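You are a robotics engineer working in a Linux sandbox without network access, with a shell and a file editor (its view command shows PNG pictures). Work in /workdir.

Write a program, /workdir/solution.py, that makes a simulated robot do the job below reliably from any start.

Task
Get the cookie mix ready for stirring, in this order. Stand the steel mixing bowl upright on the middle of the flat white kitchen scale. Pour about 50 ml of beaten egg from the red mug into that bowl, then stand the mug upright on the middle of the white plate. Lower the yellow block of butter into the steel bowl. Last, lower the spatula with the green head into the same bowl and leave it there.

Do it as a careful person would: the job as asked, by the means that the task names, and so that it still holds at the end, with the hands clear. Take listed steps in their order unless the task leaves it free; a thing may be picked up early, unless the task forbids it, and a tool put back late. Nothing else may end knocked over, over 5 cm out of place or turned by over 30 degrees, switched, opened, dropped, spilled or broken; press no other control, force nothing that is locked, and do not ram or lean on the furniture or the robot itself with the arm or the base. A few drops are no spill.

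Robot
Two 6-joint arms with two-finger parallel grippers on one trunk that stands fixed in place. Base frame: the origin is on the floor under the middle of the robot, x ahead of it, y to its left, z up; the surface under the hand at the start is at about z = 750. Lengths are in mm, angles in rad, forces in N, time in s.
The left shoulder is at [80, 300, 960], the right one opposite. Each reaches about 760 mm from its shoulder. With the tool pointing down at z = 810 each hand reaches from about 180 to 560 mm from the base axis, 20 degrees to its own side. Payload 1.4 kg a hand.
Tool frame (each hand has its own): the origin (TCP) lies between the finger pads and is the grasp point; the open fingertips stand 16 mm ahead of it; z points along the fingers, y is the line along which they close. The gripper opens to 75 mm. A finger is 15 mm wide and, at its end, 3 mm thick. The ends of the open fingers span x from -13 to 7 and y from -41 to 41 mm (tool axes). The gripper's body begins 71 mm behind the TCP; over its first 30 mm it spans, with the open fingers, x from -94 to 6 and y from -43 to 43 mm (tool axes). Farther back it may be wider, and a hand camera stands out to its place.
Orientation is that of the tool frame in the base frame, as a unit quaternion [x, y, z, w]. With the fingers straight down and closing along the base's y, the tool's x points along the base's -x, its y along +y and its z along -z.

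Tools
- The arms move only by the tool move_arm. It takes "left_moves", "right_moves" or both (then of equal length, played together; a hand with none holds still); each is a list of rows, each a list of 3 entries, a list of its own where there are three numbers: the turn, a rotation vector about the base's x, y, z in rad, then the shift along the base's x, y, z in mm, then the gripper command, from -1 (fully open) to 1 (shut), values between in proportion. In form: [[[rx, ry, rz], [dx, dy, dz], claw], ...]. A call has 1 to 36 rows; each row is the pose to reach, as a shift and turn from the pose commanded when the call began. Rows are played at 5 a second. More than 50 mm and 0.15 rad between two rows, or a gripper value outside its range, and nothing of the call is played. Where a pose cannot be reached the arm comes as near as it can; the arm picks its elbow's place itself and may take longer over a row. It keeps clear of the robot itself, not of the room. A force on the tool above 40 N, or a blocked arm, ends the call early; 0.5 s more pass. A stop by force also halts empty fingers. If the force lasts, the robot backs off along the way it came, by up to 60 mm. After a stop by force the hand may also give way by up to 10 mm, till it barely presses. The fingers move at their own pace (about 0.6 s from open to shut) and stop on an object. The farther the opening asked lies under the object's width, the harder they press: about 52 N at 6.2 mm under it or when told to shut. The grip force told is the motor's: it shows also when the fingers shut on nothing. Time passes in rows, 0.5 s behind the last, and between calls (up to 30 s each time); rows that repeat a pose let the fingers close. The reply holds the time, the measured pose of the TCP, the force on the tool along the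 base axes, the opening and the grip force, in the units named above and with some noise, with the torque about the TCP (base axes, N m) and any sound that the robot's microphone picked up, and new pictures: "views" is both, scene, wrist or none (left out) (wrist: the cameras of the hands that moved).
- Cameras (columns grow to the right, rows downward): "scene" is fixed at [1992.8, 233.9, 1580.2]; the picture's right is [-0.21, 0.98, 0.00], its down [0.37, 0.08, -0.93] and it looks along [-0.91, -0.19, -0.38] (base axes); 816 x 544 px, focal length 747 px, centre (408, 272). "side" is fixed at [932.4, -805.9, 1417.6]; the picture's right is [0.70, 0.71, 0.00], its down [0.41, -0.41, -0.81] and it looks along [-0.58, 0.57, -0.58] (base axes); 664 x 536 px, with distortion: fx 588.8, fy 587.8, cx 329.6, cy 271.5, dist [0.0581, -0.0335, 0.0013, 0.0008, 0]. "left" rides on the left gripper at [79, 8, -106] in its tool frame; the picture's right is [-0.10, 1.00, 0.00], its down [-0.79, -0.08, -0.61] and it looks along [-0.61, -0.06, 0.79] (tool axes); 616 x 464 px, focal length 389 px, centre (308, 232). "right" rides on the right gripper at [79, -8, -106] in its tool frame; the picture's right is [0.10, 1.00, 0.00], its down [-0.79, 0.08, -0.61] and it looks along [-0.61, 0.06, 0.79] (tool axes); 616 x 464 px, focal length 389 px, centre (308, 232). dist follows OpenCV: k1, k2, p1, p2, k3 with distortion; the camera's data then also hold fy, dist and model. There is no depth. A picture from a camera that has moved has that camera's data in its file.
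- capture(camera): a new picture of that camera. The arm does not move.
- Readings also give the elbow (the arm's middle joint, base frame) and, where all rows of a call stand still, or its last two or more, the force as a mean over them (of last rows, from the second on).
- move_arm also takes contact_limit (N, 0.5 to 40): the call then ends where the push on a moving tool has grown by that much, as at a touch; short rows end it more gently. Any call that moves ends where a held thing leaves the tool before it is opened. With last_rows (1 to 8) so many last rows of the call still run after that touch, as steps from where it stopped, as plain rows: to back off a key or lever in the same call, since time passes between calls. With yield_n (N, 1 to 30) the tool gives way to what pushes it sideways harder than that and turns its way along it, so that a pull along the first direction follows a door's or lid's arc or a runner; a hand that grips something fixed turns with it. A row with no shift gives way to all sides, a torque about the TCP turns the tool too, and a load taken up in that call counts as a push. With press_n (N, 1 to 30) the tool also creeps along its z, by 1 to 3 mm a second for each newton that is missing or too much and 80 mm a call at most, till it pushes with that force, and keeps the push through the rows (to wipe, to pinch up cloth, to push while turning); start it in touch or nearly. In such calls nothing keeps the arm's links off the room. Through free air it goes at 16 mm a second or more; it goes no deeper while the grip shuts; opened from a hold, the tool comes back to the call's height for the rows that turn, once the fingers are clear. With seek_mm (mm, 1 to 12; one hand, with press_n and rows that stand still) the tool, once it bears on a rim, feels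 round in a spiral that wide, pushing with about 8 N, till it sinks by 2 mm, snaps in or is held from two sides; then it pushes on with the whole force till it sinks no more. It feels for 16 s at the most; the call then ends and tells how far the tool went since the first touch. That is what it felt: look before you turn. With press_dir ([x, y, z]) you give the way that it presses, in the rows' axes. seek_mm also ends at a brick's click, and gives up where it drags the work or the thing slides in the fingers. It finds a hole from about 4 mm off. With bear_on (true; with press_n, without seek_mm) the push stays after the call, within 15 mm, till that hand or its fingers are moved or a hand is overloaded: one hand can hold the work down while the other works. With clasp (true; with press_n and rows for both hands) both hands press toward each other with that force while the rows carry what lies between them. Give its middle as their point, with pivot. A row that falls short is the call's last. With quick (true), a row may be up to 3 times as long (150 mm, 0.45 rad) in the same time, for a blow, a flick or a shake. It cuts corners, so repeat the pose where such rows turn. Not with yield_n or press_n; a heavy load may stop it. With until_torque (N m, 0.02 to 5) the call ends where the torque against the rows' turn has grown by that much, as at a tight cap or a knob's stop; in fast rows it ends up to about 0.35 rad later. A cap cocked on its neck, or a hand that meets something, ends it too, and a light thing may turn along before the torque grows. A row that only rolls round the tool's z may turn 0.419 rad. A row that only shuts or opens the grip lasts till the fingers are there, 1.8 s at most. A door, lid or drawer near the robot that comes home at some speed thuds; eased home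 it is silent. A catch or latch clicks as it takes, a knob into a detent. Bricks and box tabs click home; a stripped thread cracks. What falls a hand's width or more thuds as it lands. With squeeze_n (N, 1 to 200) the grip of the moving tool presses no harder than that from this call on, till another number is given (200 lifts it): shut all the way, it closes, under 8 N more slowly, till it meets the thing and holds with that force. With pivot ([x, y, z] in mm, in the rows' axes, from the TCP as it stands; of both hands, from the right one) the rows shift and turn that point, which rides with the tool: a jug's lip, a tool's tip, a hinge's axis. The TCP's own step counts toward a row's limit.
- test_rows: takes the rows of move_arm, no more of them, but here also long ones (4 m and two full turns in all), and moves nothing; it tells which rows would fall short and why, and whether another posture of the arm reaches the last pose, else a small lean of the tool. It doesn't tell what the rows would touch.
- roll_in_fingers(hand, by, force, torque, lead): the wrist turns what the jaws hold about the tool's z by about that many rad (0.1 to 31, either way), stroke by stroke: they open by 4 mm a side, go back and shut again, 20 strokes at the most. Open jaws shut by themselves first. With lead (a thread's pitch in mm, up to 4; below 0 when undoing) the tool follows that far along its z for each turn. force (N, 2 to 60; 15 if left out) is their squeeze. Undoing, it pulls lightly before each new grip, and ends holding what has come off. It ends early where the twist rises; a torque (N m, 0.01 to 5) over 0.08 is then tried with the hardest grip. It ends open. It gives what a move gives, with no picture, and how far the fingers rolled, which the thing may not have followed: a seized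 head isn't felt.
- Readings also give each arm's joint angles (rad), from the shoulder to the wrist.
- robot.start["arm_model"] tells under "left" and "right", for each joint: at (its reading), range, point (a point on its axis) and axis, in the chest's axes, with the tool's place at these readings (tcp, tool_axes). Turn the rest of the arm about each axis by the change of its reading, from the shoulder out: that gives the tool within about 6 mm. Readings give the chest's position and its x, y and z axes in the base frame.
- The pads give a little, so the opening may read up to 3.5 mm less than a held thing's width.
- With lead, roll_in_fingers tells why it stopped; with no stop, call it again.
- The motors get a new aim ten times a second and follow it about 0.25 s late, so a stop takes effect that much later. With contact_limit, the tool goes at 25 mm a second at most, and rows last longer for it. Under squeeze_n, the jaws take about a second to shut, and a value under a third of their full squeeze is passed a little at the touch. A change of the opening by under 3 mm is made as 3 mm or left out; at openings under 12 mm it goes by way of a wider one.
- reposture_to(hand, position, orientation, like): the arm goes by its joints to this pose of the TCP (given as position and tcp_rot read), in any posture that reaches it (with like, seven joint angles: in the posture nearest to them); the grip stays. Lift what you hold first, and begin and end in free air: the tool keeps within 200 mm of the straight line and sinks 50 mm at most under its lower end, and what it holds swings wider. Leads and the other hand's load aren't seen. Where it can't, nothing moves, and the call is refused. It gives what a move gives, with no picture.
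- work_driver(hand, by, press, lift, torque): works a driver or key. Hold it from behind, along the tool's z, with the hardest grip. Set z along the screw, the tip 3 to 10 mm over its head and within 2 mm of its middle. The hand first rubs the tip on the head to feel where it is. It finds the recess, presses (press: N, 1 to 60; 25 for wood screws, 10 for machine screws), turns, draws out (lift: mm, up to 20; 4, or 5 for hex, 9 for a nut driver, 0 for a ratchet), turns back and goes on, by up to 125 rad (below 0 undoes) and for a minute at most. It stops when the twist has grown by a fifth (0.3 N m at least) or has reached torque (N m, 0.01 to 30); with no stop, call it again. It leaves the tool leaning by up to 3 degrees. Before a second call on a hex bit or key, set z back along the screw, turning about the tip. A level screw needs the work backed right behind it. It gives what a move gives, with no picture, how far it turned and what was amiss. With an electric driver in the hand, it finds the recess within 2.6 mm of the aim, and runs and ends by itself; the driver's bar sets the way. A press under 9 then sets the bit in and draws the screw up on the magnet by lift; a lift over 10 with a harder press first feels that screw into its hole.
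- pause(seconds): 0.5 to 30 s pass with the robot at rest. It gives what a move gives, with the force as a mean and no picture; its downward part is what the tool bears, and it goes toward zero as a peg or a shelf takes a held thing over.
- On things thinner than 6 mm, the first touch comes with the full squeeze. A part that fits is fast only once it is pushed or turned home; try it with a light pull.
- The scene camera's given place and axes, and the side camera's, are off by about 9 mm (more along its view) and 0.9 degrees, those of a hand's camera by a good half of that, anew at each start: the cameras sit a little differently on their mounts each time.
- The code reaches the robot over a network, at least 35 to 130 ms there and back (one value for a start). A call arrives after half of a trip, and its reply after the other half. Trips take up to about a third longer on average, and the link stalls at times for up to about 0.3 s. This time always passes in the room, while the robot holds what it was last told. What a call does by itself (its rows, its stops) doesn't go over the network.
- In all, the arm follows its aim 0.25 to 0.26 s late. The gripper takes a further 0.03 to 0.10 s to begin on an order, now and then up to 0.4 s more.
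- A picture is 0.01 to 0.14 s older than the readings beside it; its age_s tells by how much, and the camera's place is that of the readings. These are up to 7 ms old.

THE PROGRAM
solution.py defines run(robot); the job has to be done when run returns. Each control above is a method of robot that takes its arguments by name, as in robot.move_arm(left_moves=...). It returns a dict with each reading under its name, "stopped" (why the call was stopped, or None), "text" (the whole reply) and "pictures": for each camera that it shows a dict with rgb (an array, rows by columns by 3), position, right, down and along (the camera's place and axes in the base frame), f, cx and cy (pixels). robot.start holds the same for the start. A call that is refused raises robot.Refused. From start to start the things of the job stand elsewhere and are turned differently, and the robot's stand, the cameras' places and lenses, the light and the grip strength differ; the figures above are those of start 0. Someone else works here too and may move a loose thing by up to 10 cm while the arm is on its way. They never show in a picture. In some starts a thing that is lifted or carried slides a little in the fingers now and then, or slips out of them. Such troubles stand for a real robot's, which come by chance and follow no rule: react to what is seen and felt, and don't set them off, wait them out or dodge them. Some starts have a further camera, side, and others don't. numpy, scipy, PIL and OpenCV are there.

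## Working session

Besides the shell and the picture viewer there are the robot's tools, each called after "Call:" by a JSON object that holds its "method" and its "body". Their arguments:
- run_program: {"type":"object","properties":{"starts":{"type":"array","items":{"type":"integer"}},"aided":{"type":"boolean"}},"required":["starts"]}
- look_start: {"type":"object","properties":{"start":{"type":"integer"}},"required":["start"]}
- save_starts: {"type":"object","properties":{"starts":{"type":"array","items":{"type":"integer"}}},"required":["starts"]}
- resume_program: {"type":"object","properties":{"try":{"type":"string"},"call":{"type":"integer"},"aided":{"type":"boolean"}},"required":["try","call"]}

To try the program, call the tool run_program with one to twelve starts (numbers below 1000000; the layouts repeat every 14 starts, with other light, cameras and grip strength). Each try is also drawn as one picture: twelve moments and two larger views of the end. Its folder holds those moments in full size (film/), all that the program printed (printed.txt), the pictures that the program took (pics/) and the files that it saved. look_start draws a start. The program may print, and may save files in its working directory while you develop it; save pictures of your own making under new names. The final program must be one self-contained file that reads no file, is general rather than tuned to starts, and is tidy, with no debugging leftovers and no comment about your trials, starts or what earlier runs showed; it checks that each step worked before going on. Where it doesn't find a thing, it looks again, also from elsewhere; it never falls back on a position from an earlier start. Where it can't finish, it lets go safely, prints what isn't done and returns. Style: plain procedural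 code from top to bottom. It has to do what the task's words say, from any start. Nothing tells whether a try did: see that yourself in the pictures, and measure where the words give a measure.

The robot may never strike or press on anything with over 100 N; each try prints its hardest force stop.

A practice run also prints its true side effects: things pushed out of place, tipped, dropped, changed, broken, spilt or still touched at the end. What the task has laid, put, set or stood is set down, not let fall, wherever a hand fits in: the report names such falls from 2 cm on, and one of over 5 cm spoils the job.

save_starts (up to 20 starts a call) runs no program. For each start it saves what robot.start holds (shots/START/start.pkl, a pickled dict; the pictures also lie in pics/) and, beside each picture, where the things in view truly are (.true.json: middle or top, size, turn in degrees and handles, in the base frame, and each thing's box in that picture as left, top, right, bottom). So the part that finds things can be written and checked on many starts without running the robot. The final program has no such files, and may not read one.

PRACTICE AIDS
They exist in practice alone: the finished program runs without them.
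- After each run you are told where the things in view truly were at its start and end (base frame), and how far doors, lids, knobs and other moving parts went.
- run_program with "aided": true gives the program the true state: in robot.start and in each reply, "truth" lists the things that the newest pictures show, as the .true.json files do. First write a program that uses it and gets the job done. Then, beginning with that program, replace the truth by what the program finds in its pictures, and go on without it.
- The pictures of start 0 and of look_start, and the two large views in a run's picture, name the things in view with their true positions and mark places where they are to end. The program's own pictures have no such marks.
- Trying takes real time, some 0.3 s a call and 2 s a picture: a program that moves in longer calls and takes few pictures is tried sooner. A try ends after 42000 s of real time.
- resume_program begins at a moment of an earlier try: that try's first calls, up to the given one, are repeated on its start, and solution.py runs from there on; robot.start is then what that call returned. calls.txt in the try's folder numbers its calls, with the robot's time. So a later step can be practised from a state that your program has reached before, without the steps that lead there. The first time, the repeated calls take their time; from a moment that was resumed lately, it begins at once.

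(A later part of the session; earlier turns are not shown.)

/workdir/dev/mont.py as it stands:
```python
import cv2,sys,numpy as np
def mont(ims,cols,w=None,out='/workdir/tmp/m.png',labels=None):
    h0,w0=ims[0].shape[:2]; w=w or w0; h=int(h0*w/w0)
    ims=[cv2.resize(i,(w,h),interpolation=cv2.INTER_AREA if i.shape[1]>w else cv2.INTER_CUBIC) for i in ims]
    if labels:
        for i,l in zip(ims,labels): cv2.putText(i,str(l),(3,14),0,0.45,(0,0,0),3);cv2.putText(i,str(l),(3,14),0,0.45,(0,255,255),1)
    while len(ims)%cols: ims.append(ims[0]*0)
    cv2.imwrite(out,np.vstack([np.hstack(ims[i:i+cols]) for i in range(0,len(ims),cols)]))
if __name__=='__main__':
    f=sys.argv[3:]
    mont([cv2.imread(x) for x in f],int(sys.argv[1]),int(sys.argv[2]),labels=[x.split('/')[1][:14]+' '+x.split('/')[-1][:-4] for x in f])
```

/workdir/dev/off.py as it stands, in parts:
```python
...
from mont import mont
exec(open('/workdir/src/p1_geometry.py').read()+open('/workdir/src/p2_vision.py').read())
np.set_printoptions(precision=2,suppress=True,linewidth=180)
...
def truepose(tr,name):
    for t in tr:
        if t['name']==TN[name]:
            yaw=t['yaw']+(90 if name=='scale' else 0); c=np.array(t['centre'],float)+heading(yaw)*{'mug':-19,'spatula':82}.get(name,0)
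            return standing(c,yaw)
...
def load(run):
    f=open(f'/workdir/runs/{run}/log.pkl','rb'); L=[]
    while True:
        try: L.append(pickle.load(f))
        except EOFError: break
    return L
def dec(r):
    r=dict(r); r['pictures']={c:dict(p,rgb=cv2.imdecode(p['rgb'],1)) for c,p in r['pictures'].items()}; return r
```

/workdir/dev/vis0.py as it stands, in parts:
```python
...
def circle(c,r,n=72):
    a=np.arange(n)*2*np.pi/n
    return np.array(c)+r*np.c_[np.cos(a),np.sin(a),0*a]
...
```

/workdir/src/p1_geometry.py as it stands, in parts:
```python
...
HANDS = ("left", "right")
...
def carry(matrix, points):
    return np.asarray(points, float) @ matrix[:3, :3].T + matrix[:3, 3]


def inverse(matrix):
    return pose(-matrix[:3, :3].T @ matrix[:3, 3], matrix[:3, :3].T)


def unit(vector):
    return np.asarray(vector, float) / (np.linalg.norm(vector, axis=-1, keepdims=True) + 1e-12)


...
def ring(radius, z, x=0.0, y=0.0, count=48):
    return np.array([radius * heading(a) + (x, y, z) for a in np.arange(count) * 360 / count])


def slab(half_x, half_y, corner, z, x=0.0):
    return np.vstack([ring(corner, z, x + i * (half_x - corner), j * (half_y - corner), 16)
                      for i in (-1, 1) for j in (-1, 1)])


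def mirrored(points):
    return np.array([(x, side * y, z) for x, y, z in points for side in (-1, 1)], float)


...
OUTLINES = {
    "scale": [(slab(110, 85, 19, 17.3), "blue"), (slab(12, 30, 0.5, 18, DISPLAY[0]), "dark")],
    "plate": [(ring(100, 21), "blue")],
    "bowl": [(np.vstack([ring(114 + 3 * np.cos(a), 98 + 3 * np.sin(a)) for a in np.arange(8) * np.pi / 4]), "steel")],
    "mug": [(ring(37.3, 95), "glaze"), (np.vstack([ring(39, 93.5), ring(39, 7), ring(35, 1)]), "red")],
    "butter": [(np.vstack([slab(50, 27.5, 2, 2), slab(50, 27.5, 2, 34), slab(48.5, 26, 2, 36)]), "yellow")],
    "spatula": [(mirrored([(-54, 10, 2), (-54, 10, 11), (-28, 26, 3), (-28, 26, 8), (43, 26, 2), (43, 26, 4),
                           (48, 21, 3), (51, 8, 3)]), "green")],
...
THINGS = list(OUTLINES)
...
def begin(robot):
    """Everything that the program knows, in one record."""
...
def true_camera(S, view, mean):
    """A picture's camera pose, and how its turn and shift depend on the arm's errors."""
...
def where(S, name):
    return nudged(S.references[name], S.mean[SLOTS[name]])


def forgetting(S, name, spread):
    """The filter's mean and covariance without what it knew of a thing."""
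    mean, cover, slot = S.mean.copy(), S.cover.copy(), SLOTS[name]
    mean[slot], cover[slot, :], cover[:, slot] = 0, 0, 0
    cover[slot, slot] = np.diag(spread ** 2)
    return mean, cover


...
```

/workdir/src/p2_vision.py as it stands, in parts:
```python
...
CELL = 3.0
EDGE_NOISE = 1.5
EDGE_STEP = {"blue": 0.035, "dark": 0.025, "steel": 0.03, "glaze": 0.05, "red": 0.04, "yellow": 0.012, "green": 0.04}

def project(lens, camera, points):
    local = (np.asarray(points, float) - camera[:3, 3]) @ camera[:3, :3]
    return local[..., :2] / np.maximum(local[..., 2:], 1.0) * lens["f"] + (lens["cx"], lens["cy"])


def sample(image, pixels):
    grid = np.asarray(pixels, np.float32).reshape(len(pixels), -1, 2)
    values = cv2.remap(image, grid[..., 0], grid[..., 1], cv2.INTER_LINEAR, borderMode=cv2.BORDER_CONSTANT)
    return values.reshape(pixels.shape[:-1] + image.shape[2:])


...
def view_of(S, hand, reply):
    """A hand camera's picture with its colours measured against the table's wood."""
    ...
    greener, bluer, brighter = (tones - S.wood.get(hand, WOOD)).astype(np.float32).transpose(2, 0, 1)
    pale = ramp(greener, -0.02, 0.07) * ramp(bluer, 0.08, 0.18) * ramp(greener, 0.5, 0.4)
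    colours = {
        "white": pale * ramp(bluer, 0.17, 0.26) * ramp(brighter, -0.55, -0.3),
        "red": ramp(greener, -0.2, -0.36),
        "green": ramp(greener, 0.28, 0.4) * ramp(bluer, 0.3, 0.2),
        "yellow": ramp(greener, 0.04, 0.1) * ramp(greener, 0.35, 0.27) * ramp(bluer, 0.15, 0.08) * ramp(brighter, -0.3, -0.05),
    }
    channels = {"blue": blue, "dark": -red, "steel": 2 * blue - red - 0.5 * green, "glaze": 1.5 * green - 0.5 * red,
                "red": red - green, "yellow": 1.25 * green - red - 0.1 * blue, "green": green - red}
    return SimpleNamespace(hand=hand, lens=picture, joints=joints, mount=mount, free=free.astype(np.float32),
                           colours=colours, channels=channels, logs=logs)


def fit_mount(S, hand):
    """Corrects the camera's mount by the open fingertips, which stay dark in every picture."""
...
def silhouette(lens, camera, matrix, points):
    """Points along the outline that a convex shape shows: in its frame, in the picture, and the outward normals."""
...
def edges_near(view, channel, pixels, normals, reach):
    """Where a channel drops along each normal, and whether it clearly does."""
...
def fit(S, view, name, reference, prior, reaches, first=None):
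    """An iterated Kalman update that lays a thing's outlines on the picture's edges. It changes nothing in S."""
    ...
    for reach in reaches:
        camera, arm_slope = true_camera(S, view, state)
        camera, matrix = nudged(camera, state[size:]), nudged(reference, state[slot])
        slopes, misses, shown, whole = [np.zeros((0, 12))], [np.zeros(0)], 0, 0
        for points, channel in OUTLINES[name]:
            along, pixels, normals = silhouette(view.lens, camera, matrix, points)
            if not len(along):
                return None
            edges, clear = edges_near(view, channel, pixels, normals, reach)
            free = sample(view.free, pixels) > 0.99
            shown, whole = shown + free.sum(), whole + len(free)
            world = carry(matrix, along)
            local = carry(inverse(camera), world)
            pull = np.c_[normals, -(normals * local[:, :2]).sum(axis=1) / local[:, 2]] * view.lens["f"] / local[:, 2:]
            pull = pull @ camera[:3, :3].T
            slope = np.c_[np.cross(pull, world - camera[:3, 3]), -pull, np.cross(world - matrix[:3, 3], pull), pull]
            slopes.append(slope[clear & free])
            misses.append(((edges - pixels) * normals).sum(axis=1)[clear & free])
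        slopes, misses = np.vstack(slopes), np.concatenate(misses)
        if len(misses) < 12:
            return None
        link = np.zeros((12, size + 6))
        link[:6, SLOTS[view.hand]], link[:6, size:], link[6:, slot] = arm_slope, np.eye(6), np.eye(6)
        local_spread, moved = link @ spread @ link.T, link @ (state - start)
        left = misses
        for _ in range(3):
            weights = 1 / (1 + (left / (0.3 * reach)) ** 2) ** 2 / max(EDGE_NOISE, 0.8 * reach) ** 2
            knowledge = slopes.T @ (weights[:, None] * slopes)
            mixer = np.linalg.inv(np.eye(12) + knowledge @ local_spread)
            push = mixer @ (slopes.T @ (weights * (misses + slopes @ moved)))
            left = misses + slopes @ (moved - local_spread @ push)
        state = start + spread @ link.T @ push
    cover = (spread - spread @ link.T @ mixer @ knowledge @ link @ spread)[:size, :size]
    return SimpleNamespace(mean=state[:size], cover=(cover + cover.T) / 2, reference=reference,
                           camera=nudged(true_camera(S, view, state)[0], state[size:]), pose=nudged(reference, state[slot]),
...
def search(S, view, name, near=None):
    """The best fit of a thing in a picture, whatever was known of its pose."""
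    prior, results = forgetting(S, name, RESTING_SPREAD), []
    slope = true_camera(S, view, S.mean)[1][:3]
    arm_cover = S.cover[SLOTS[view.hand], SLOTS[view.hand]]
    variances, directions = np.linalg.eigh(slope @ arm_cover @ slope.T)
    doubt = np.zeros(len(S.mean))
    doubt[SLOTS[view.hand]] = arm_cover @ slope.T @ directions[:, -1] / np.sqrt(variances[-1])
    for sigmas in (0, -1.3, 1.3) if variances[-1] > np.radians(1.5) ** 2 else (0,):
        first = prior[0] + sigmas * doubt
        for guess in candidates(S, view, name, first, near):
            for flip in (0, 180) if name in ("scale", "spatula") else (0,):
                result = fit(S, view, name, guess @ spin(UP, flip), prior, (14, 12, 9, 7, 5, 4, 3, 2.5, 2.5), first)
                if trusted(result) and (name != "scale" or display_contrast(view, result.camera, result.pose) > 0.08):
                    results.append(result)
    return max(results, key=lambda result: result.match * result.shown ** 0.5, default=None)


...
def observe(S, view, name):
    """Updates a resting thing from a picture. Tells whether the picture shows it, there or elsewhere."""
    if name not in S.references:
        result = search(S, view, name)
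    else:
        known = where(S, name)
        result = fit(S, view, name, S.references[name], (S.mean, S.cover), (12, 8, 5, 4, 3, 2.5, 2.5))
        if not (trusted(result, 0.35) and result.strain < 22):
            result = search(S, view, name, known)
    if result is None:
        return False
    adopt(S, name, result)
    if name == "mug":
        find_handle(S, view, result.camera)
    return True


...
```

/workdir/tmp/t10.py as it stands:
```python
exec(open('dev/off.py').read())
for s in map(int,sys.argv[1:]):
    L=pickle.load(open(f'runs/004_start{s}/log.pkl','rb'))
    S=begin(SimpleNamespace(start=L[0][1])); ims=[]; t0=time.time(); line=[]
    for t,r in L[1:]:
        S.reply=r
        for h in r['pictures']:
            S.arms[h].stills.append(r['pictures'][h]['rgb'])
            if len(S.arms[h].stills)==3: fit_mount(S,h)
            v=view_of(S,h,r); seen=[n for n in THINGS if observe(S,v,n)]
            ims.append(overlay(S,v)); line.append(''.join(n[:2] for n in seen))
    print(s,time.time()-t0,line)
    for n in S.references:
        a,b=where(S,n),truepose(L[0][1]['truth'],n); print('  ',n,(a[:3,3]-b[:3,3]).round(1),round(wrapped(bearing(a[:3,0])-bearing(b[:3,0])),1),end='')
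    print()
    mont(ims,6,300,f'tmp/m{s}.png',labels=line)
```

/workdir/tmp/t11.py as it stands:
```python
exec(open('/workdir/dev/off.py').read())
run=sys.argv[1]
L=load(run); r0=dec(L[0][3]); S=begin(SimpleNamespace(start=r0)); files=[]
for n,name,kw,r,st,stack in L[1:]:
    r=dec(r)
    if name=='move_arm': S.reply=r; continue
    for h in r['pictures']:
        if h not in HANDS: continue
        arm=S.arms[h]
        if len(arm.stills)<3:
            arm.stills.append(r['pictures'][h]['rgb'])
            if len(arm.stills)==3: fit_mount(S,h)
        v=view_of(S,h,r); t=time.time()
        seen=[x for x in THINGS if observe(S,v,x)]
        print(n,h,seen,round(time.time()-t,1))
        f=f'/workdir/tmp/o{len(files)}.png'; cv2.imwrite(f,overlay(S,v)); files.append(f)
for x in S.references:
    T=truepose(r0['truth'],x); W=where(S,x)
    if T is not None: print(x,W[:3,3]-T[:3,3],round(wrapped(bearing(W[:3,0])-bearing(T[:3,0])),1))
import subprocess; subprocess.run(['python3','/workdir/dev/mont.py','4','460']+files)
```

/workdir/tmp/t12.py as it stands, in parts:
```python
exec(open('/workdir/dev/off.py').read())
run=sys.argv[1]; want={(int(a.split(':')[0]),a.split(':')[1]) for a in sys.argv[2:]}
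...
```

View /workdir/tmp/m.png

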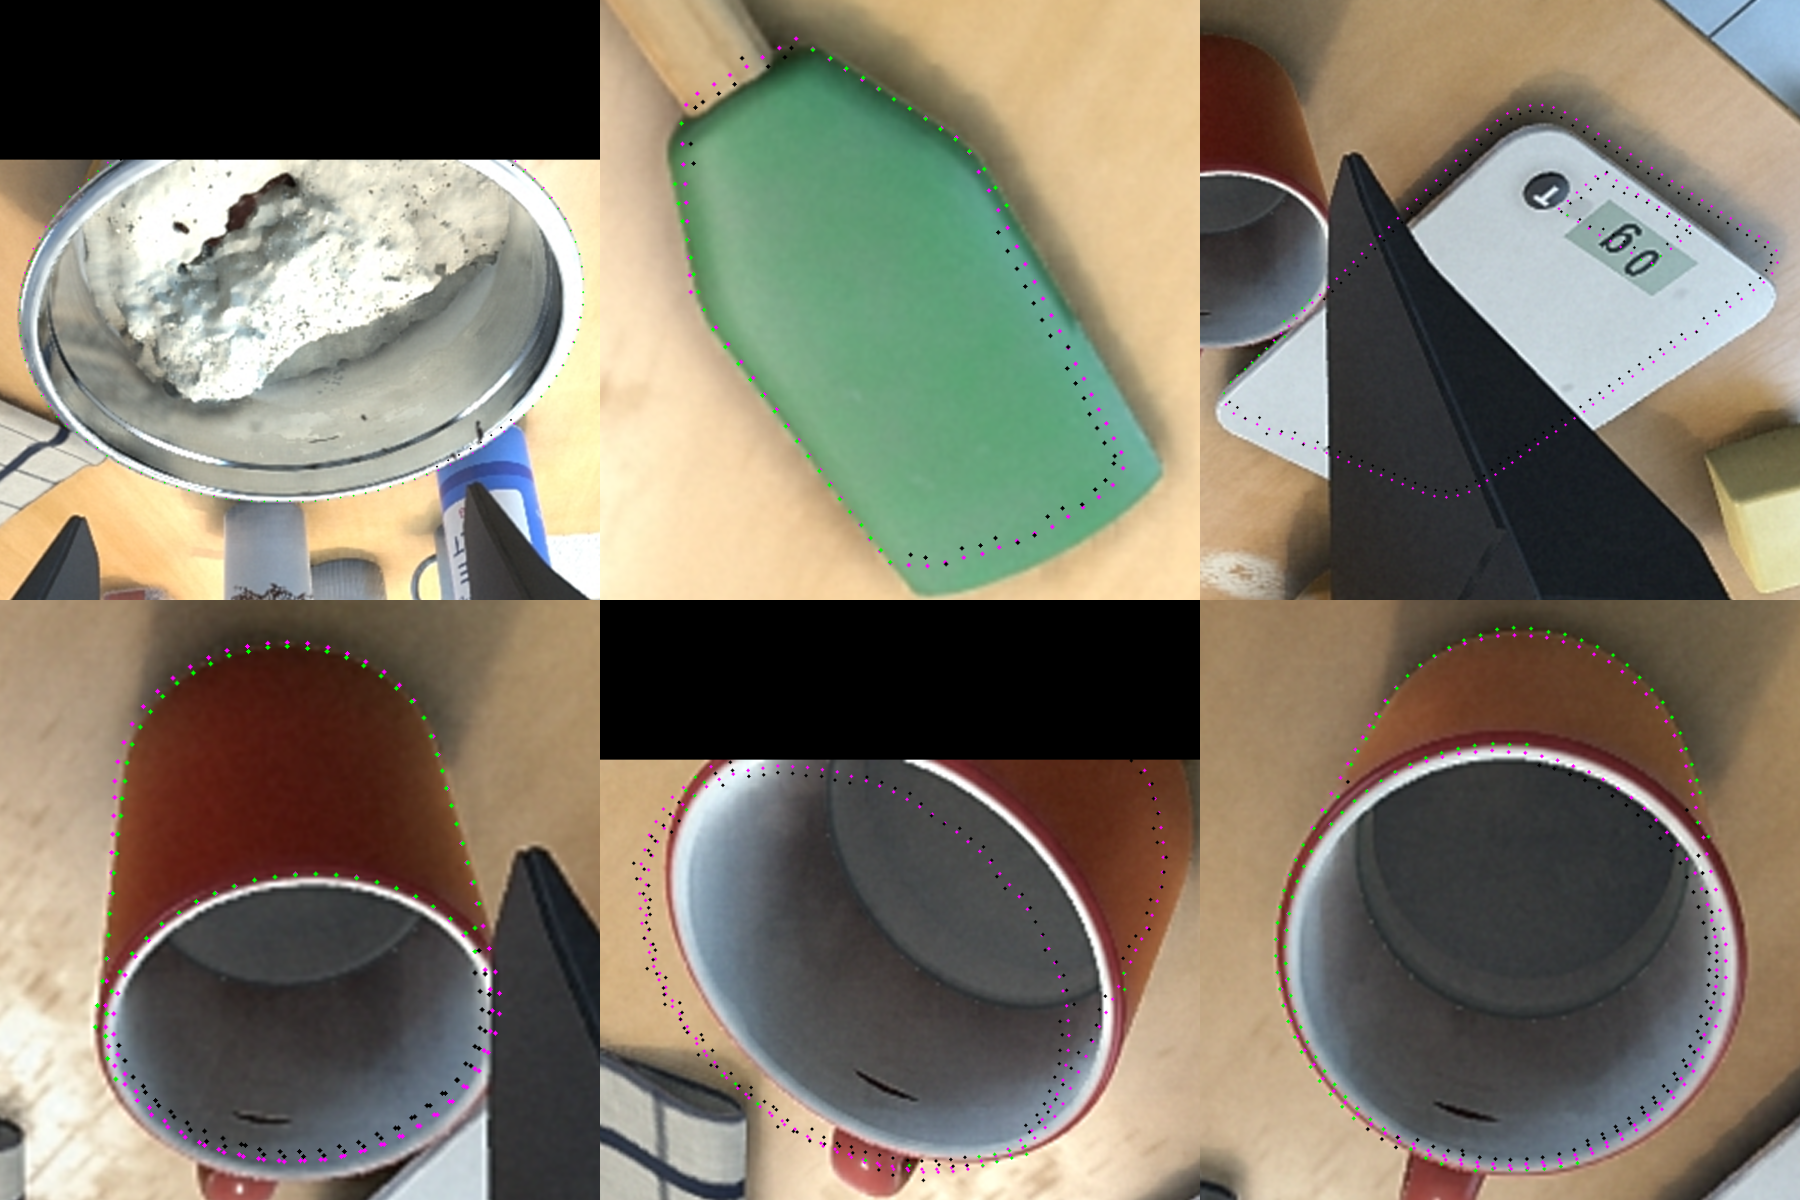

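```bash
cd /workdir; python3 - <<'E'
s=open('src/p2_vision.py').read()
s=s.replace("weights = 1 / (1 + (left / (0.3 * reach)) ** 2) ** 2 / max(EDGE_NOISE, 0.8 * reach) ** 2","weights = 1 / (1 + (left / (0.45 * reach)) ** 2) ** (1 if reach > 6 else 2) / max(EDGE_NOISE, 0.35 * reach) ** 2")
s=s.replace(''' "glaze": 1.5 * green - 0.5 * red,\n''','\n').replace('"glaze": 0.05, ','')
s=s.replace("(14, 12, 9, 7, 5, 4, 3, 2.5, 2.5)","(16, 16, 13, 10, 7, 5, 4, 3, 2.5, 2.5)").replace("(12, 8, 5, 4, 3, 2.5, 2.5)","(16, 13, 10, 7, 5, 4, 3, 2.5, 2.5)")
open('src/p2_vision.py','w').write(s)
s=open('src/p1_geometry.py').read()
s=s.replace('"glaze"','"green"')
open('src/p1_geometry.py','w').write(s)
E
python3 tmp/t11.py 006_start6; python3 tmp/t11.py 006_start7; python3 tmp/t10.py 0 4 9 21;  python3 tmp/t12.py 006_start7 16:spatula 23:mug 23:scale 27:mug 25:mug 12:bowl
```

```text
4 left ['scale', 'bowl', 'butter', 'spatula'] 1.7
6 left ['scale', 'butter', 'spatula'] 0.1
8 left ['spatula'] 0.2
10 left ['bowl'] 0.3
12 left ['scale', 'butter', 'spatula'] 0.1
14 left ['butter', 'spatula'] 0.2
16 left ['scale'] 0.3
19 right ['plate'] 1.0
21 right ['scale', 'butter'] 0.2
23 right ['scale', 'bowl', 'butter', 'spatula'] 0.1
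25 right ['plate'] 0.3
scale [-2.24  2.92  0.08] 1.2
bowl [-3.29  4.23 -0.13] 97.5
butter [-4.89  1.97 -0.16] -178.6
spatula [-5.47  3.94  0.22] 2.0
plate [ 3.62 10.15  0.01] 17.3
4 left ['scale'] 1.5
6 left ['scale', 'butter'] 0.3
8 left ['butter', 'spatula'] 0.3
10 left ['bowl'] 0.4
12 left ['bowl'] 0.3
14 left ['butter'] 0.3
16 left [] 0.3
18 left ['scale'] 0.3
21 right ['plate'] 1.0
23 right ['scale', 'mug'] 0.3
25 right ['scale', 'bowl', 'mug'] 0.3
27 right ['scale', 'mug', 'butter'] 0.2
29 right ['plate', 'mug'] 0.4
scale [ 4.   -2.95 -0.22] -0.4
butter [ 7.29 -3.25 -0.47] -0.3
spatula [13.46 -0.22  0.02] -3.6
bowl [ 7.22 -4.8   0.15] 85.6
plate [ 1.35 -2.47 -0.25] -67.9
mug [ 3.8  -1.42  0.77] 1.0
0 12.50865387916565 ['sc', 'sc', 'sc', 'sc', 'sc', 'sc', 'sc', 'sc', 'scmu', 'sc', 'scbu', 'scbu', 'scmubu', 'scmubu', 'sc', 'scmubu', 'scmubu', 'scbomubu', 'scbomubu', 'sc', 'scmubusp', 'scmubu', 'scbu', 'scmubu', 'sc', 'scmu', 'scmu', 'scmubu']
   scale [-22.4   2.7  -1.3] 0.4   mug [-22.3   2.7   1.1] 3.9   butter [-22.5   0.9  -0. ] 0.0   bowl [-23.7   4.1  -0.1] 90.3   spatula [-23.1  12.6  -0. ] 0.9
4 12.13032841682434 ['scbu', 'scbu', 'scbusp', 'scmu', 'scmubu', 'sc', 'scmu', 'scmubu', 'sc', 'sc', 'sc', 'scbu', 'sc', 'scmubu', 'scmubusp', 'scbu', 'scbobu', 'scbobusp', 'scbu', 'scbu', 'sc', 'scbu', 'scbu', 'scbobu', 'scbu', 'scbu', 'sc', 'scbu']
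   scale [-10.5  -2.2   0.6] -0.5   butter [-8.3 -2.1  0.1] 179.9   spatula [-7.6  2.9 -0. ] -0.9   mug [-10.2   0.9  -0.4] 0.3   bowl [-12.3   4.6  -0.2] 89.8
9 11.531636714935303 ['scbu', 'sc', 'scbobu', 'sc', 'sc', 'scbu', 'sc', 'sc', 'sc', 'scbu', 'sc', 'scbu', 'scbu', 'scbu', 'scmubu', 'scbo', 'scbobu', 'scbobu', 'scbobu', 'scbu', 'scbobu', 'sc', 'scbo', 'scbobu', 'scbobu', 'sc', 'scmu', 'scbu']
   scale [ 3.4 -1.9 -0.2] -0.5   butter [ 8.3 -4.  -0.1] -2.7   bowl [ 4.1  1.  -0.2] 80.2   mug [ 1.  -0.8  0.1] 117.4
21 11.531132221221924 ['scbo', 'scmubu', 'sc', 'scmu', 'scbo', 'scbo', 'scmu', 'sc', 'sc', 'scbo', 'scmu', 'scmu', 'sc', 'sc', 'scbo', 'scbo', 'scbobu', 'scbobu', 'scbo', 'scbobu', 'scbobu', 'scbobu', 'scbobu', 'sc', 'sc', 'sc', 'sc', 'scbu']
   scale [ 3.2 -6.3 -0.1] -0.4   bowl [ 3.9 -4.3  0.1] 85.2   mug [ 2.6 -2.4 -0.1] -3.6   butter [ 4.1 -5.  -0.4] 0.0
12 bowl [620. 250.]
    bowl [635.45 251.47] (array([634.76, 256.17]), np.float64(0.72), np.float64(0.82), np.float64(5.6))
16 spatula [495.66 587.77]
    spatula [516.11 595.34] (array([505.08, 599.31]), np.float64(1.0), np.float64(0.38), np.float64(3.4))
    spatula [508.   600.97] (array([504.02, 599.94]), np.float64(1.0), np.float64(0.4), np.float64(1.4))
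    spatula [508.   600.97] (array([503.67, 597.18]), np.float64(1.0), np.float64(0.4), np.float64(0.0))
23 scale [430. 100.]
    scale [443.71 105.37] (array([435.71, 101.87]), np.float64(0.54), np.float64(0.87), np.float64(5.6))
23 mug [402.78 -85.03]
    mug [409.   -81.27] (array([408.66, -84.51]), np.float64(0.89), np.float64(0.64), np.float64(2.7))
    mug [ 313.   -141.27] (array([ 305.85, -123.78]), np.float64(1.0), np.float64(0.03), np.float64(0.2))
25 mug [402.78 -85.03]
    mug [408.66 -84.51] (array([408.15, -82.63]), np.float64(0.71), np.float64(0.66), np.float64(10.1))
27 mug [402.78 -85.03]
    mug [408.15 -82.63] (array([403.59, -85.65]), np.float64(1.0), np.float64(0.62), np.float64(11.7))
```

View /workdir/tmp/m.png

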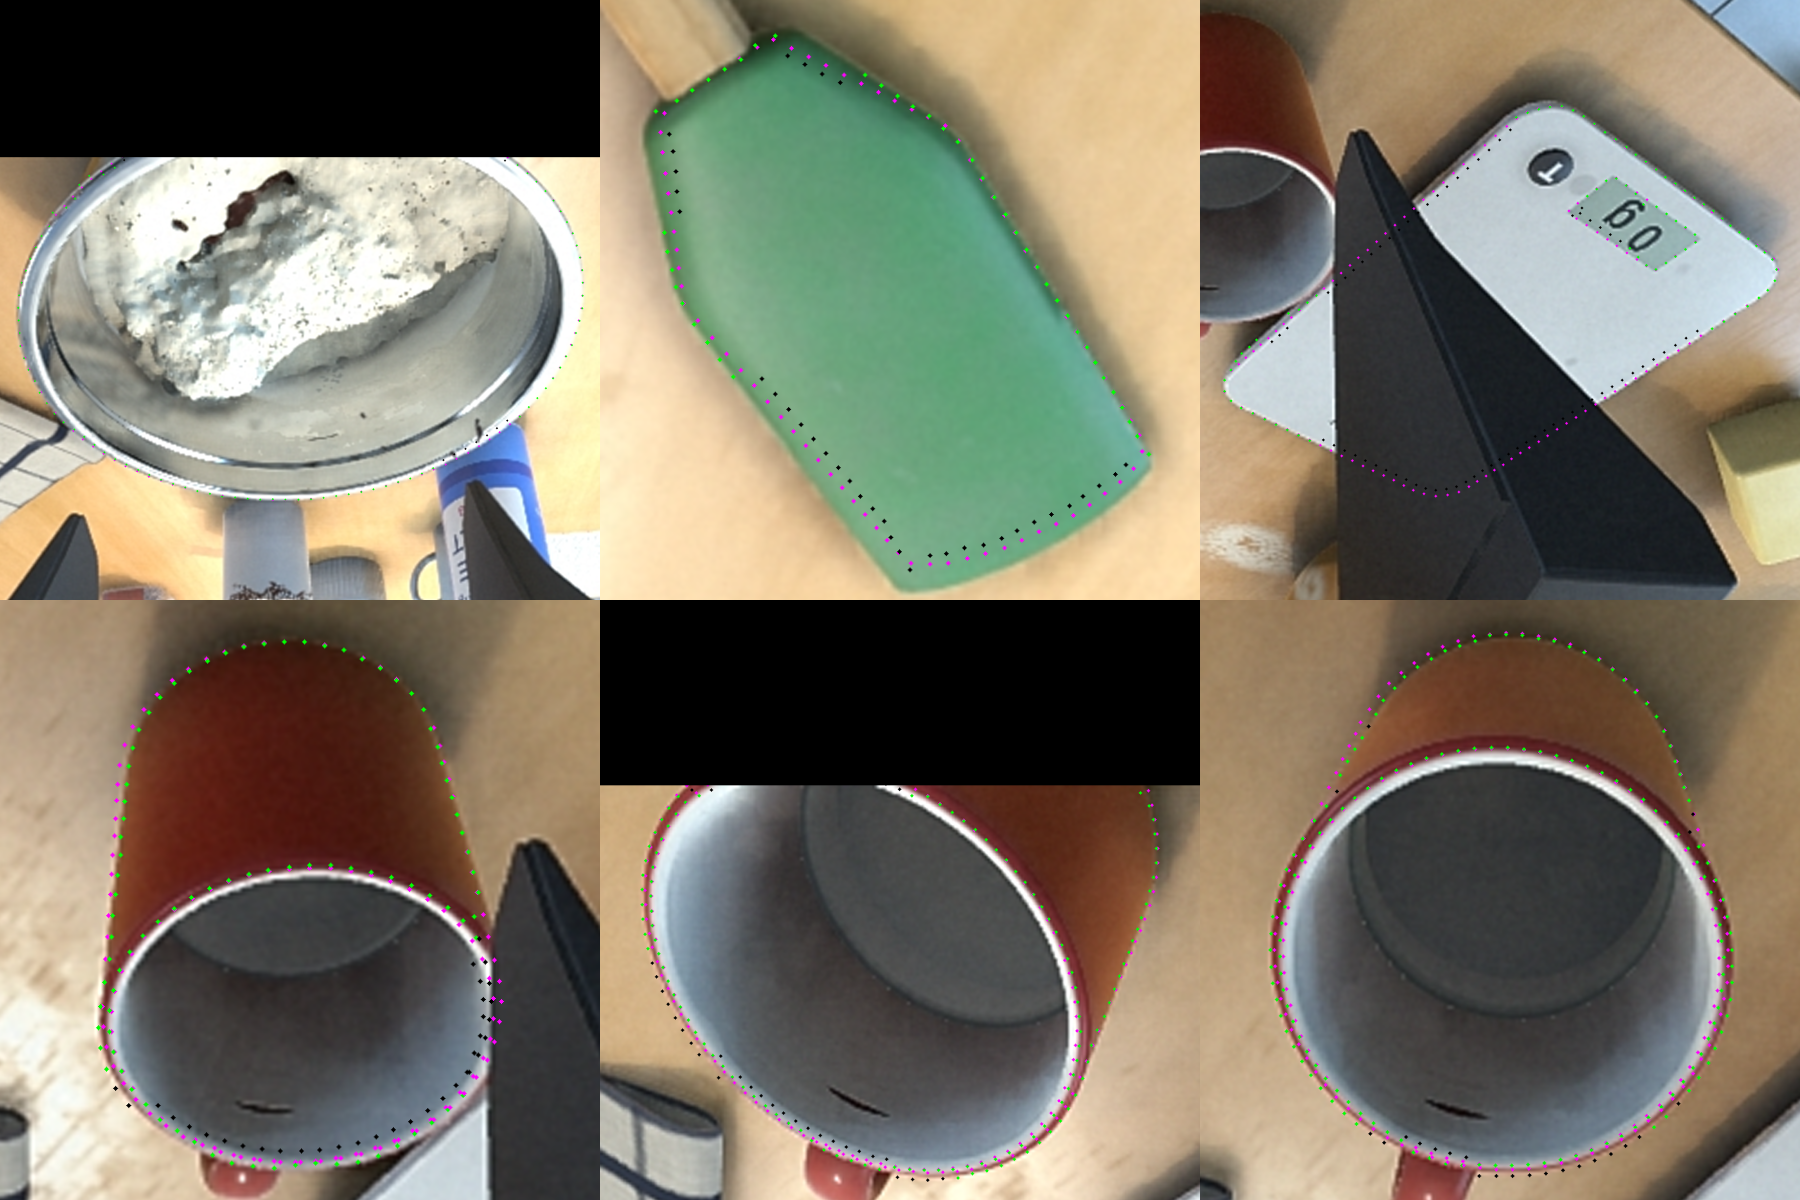

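```bash
cd /workdir; python3 - <<'E'
s=open('src/p2_vision.py').read()
s=s.replace('''            edges, clear = edges_near(view, channel, pixels, normals, reach)
            free = sample(view.free, pixels) > 0.99
            shown, whole = shown + free.sum(), whole + len(free)
            world = carry(matrix, along)
            local = carry(inverse(camera), world)
''','''            world = carry(matrix, along)
            local = carry(inverse(camera), world)
            slack = np.clip(FINE_DEPTH / local[:, 2].mean(), 1, 2.5)
            edges, clear = edges_near(view, channel, pixels, normals, reach * slack)
            free = sample(view.free, pixels) > 0.99
            shown, whole = shown + free.sum(), whole + len(free)
''')
s=s.replace("slopes.append(slope[clear & free])","slopes.append(slope[clear & free] / slack)").replace(".sum(axis=1)[clear & free])",".sum(axis=1)[clear & free] / slack)")
s=s.replace("EDGE_NOISE = 1.5","EDGE_NOISE, FINE_DEPTH = 1.5, 270.0")
open('src/p2_vision.py','w').write(s)
E
cat >> dev/off.py <<'E'
def replay(run,names=None):
    """runs the filter over a run's pictures; returns S, views, truth"""
    if run.startswith('004'):
        L=pickle.load(open(f'/workdir/runs/{run}/log.pkl','rb')); r0=L[0][1]; seq=[(r,r) for t,r in L[1:]]
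    else:
        L=load(run); r0=dec(L[0][3]); seq=[]; last=r0
        for n,name,kw,r,st,stack in L[1:]:
            if name=='move_arm': last=r
            elif name=='capture': seq.append((last,dec(r)))
    S=begin(SimpleNamespace(start=r0)); V=[]
    for last,r in seq:
        S.reply=last
        for h in r['pictures']:
            if h not in HANDS: continue
            arm=S.arms[h]
            if len(arm.stills)<3:
                arm.stills.append(r['pictures'][h]['rgb'])
                if len(arm.stills)==3: fit_mount(S,h)
            v=view_of(S,h,r); v.seen=[x for x in names or THINGS if observe(S,v,x)]; V.append(v)
    return S,V,r0['truth']
E
cat > tmp/t13.py <<'E'
exec(open('/workdir/dev/off.py').read())
# rectified crops of the spatula in its own frame, at z=6.5, mapped from truth via the scale
ims=[]
for run in ['004_start0','004_start4','006_start6','006_start7']:
    S,V,tr=replay(run,['scale','butter','bowl','mug','plate'])
    G=where(S,'scale')@inverse(truepose(tr,'scale')); T=G@truepose(tr,'spatula')
    got=[]
    for v in V:
        cam=true_camera(S,v,S.mean)[0]
        xs,ys=np.arange(-230,70,1/3),np.arange(-45,45,1/3)
        g=carry(T,np.dstack([*np.meshgrid(xs,ys),np.full((len(ys),len(xs)),6.5)]))
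        px=project(v.lens,cam,g); fr=sample(v.free,px)[:,500:].mean()
        if fr>0.75:
            im=sample(v.lens['rgb'],px)[...,::-1].copy()
            for p in OUTLINES['spatula'][0][0]: cv2.circle(im,(int((p[0]+230)*3),int((p[1]+45)*3)),2,(255,0,255),-1)
            for x in (-215,-150,-100): cv2.circle(im,(int((x+230)*3),135),2,(255,0,0),-1)
            cv2.putText(im,f'{run} {carry(inverse(T),cam[:3,3]).round()}',(5,20),0,0.6,(0,0,255),2)
            got.append((np.linalg.norm(cam[:3,3]-T[:3,3]),im))
    ims+=[i for _,i in sorted(got,key=lambda e:e[0])[:3]]
mont(ims,2)
E
python3 tmp/t13.py
```

```text
(no output)
```

View /workdir/tmp/m.png

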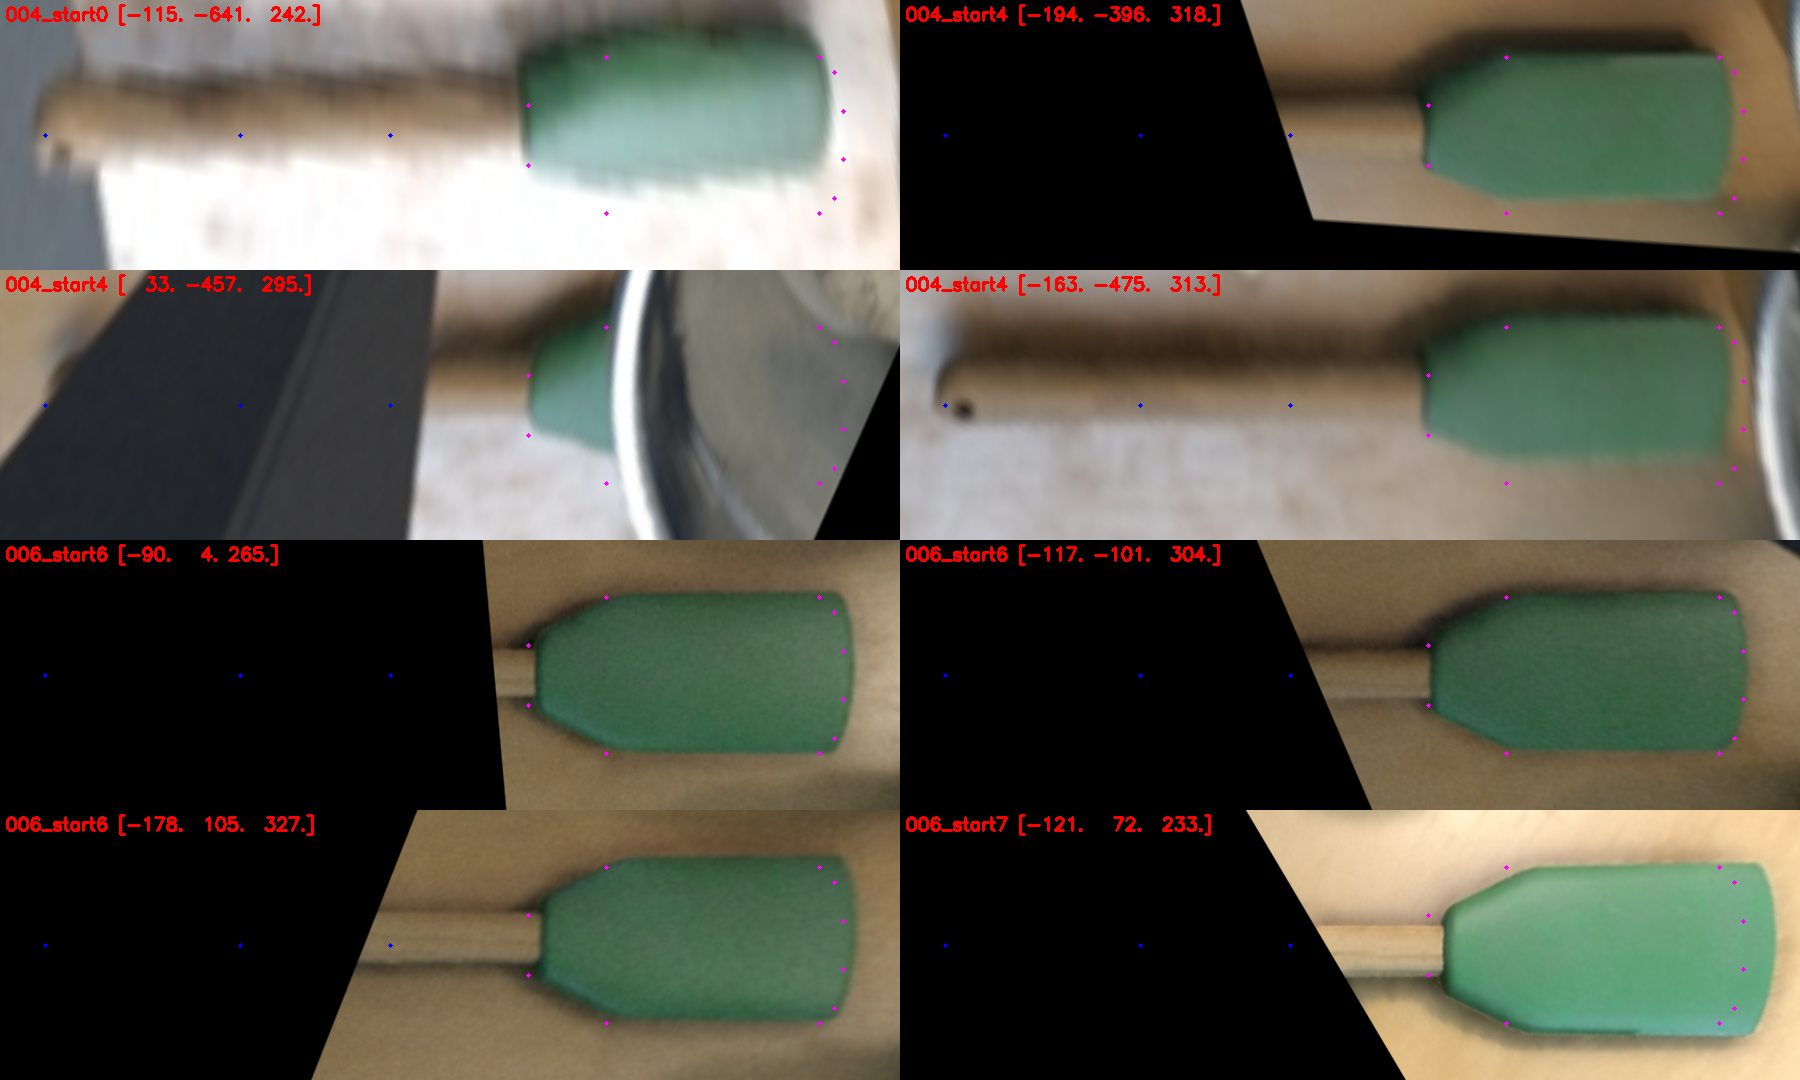

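```bash
cd /workdir; python3 - <<'E'
s=open('src/p1_geometry.py').read()
a=s.index('    "spatula": [(mirrored'); b=s.index('}\nTHINGS')
s=s[:a]+'''    "spatula": [(mirrored([(-54, 10, 3), (-54, 10, 10), (-52, 13, 6), (-28, 26.5, 5), (-28, 22, 10), (46, 27, 5),
                           (48.5, 22, 5), (50.5, 13, 5), (51.5, 4, 5)]), "green")],
'''+s[b:]
open('src/p1_geometry.py','w').write(s)
E
cat > tmp/t14.py <<'E'
exec(open('/workdir/dev/off.py').read())
from collections import defaultdict
R=defaultdict(list)
for run in sys.argv[1:]:
    S,V,tr=replay(run,['scale'])
    S2=S; G=where(S,'scale')@inverse(truepose(tr,'scale'))
    S0=begin(S.robot); S.mean,S.cover=S0.mean,S0.cover
    for h in HANDS:
        if len(S.arms[h].stills)==3: fit_mount(S,h)
    for n in THINGS:
        T=truepose(tr,n)
        if T is None: continue
        S.references[n]=T; S.mean,S.cover=forgetting(S,n,np.array([.001,.001,.01,.7,.7,.1]))
    S1,_,_=replay(run)
    P=(S.mean.copy(),S.cover.copy())
    for rep in range(3):
        prev=S.mean.copy(); S.mean,S.cover=P[0].copy(),P[1].copy(); cnt=0
        for v in V:
            for n in S.references:
                first=None if rep==0 else prev
                r=fit(S,v,n,S.references[n],(S.mean,S.cover),(30,30,22,16,13,10,7,5,4,3,2.5,2.5) if rep==0 else (7,5,4,3,2.5,2.5),first)
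                if r is not None and r.shown>.35 and r.match>.55 and r.strain<40: S.mean,S.cover=r.mean,r.cover; cnt+=1
    print(run,cnt)
    for v in V:
        cam=true_camera(S,v,S.mean)[0]
        for n in S.references:
            for k,(pts,ch) in enumerate(OUTLINES[n]):
                al,px,nm=silhouette(v.lens,cam,where(S,n),pts)
                if len(al)==0: continue
                e,c=edges_near(v,ch,px,nm,5); fr=sample(v.free,px)>.99
                if (c&fr).mean()<.4: continue
                d=((e-px)*nm).sum(1); depth=carry(inverse(cam)@where(S,n),al)[:,2]
                ok=c&fr&(abs(d)<4)
                toward=unit((cam[:3,3]-where(S,n)[:3,3])[:2]); rad=unit((al@where(S,n)[:3,:3].T)[:,:2])@toward
                for i in np.nonzero(ok)[0]:
                    R[n,k,'top' if al[i,2]>pts[:,2].mean()-.01 else 'low','near' if rad[i]>.5 else 'far' if rad[i]<-.5 else 'side'].append((d[i],d[i]*depth[i]/v.lens['f']))
for k in sorted(R): a=np.array(R[k]); print(k,len(a),'px',np.median(a[:,0]).round(2),a[:,0].std().round(2),'mm',np.median(a[:,1]).round(2))
E
python3 tmp/t14.py 004_start0 004_start4 004_start9 004_start21 006_start6 006_start7
```

```text
004_start0 65
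004_start4 67
004_start9 59
004_start21 60
006_start6 23
006_start7 21
('bowl', 0, 'low', 'near') 697 px -0.47 1.37 mm -0.45
('bowl', 0, 'low', 'side') 27 px 0.33 1.74 mm 0.43
('bowl', 0, 'top', 'far') 511 px -0.1 0.91 mm -0.15
('bowl', 0, 'top', 'near') 74 px -0.35 1.62 mm -0.28
('bowl', 0, 'top', 'side') 304 px 0.34 1.47 mm 0.35
('butter', 0, 'low', 'far') 21 px -0.36 1.33 mm -0.4
('butter', 0, 'low', 'near') 788 px -0.17 1.08 mm -0.16
('butter', 0, 'low', 'side') 317 px -0.53 1.23 mm -0.5
('butter', 0, 'top', 'far') 837 px -0.38 1.35 mm -0.35
('butter', 0, 'top', 'near') 57 px 0.25 1.04 mm 0.27
('butter', 0, 'top', 'side') 513 px -0.61 1.35 mm -0.53
('mug', 0, 'top', 'far') 462 px 0.92 1.22 mm 0.62
('mug', 0, 'top', 'near') 893 px 0.95 1.59 mm 0.53
('mug', 0, 'top', 'side') 552 px 0.92 1.4 mm 0.58
('mug', 1, 'low', 'near') 725 px -0.56 1.06 mm -0.52
('mug', 1, 'low', 'side') 560 px -1.74 1.24 mm -1.85
('mug', 1, 'top', 'far') 55 px 2.81 1.04 mm 1.61
('mug', 1, 'top', 'near') 27 px -0.39 1.18 mm -0.25
('mug', 1, 'top', 'side') 982 px -0.63 1.84 mm -0.58
('plate', 0, 'top', 'far') 150 px -0.43 1.14 mm -0.41
('plate', 0, 'top', 'near') 121 px 0.45 1.71 mm 0.36
('plate', 0, 'top', 'side') 170 px -0.44 1.2 mm -0.35
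('scale', 0, 'top', 'far') 3747 px 0.22 0.78 mm 0.23
('scale', 0, 'top', 'near') 4343 px 0.5 1.32 mm 0.4
('scale', 0, 'top', 'side') 3909 px -0.07 1.03 mm -0.06
('scale', 1, 'top', 'far') 289 px -0.17 0.94 mm -0.15
('scale', 1, 'top', 'near') 1843 px -0.48 1.24 mm -0.37
('scale', 1, 'top', 'side') 1873 px -0.31 1.2 mm -0.28
('spatula', 0, 'low', 'far') 205 px -0.43 1.23 mm -0.41
('spatula', 0, 'low', 'near') 329 px -0.22 1.28 mm -0.25
('spatula', 0, 'low', 'side') 169 px -0.4 1.12 mm -0.34
('spatula', 0, 'top', 'far') 68 px -1.8 0.95 mm -2.68
('spatula', 0, 'top', 'near') 3 px -1.71 1.81 mm -3.42
('spatula', 0, 'top', 'side') 45 px -2.1 0.95 mm -3.38
```

```bash
cd /workdir; python3 - <<'E'
s=open('src/p1_geometry.py').read()
s=s.replace('(ring(37.3, 95), "green"), (np.vstack([ring(39, 93.5), ring(39, 7), ring(35, 1)]), "red")','(ring(37.8, 95), "green"), (np.vstack([ring(39.5, 93.5), ring(37.3, 6), ring(35, 1)]), "red")').replace('ring(37.3, 0), "green"','ring(37.8, 0), "green"')
s=s.replace('(-28, 22, 10), ','')
s=s.replace('np.vstack([slab(50, 27.5, 2, 2), slab(50, 27.5, 2, 34), slab(48.5, 26, 2, 36)])','np.vstack([slab(49.7, 27.2, 2, 2), slab(49.7, 27.2, 2, 33.5), slab(48, 25.5, 2, 36)])')
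open('src/p1_geometry.py','w').write(s)
E
ls runs/003_start3 runs/003_start3/pics; cat runs/003_start3/calls.txt | cut -c1-150; python3 dev/mont.py 4 460 $(ls runs/003_start3/pics/*.png | tail -12)
```

```text
runs/003_start3:
calls.txt
film
film.png
log.pkl
pics
printed.txt
solution.py

runs/003_start3/pics:
000_left.json
000_left.png
000_right.json
000_right.png
000_scene.json
000_scene.png
000_side.json
000_side.png
006_left.json
006_left.png
008_left.json
008_left.png
008_scene.json
008_scene.png
009_left.json
009_left.png
009_scene.json
009_scene.png
010_left.json
010_left.png
010_scene.json
010_scene.png
011_left.json
011_left.png
011_scene.json
011_scene.png
012_side.json
012_side.png
013_left.json
013_left.png
013_scene.json
013_scene.png
014_side.json
014_side.png
015_right.json
015_right.png
1 2.6 s move_arm
2 3.9 s move_arm
3 6.3 s move_arm
4 7.4 s move_arm
5 8.3 s move_arm
6 10.5 s move_arm
7 11.4 s move_arm
8 12.6 s move_arm
9 14.8 s move_arm
10 17.3 s move_arm
11 17.4 s capture
12 22.0 s move_arm
13 22.1 s capture
14 22.1 s capture
```

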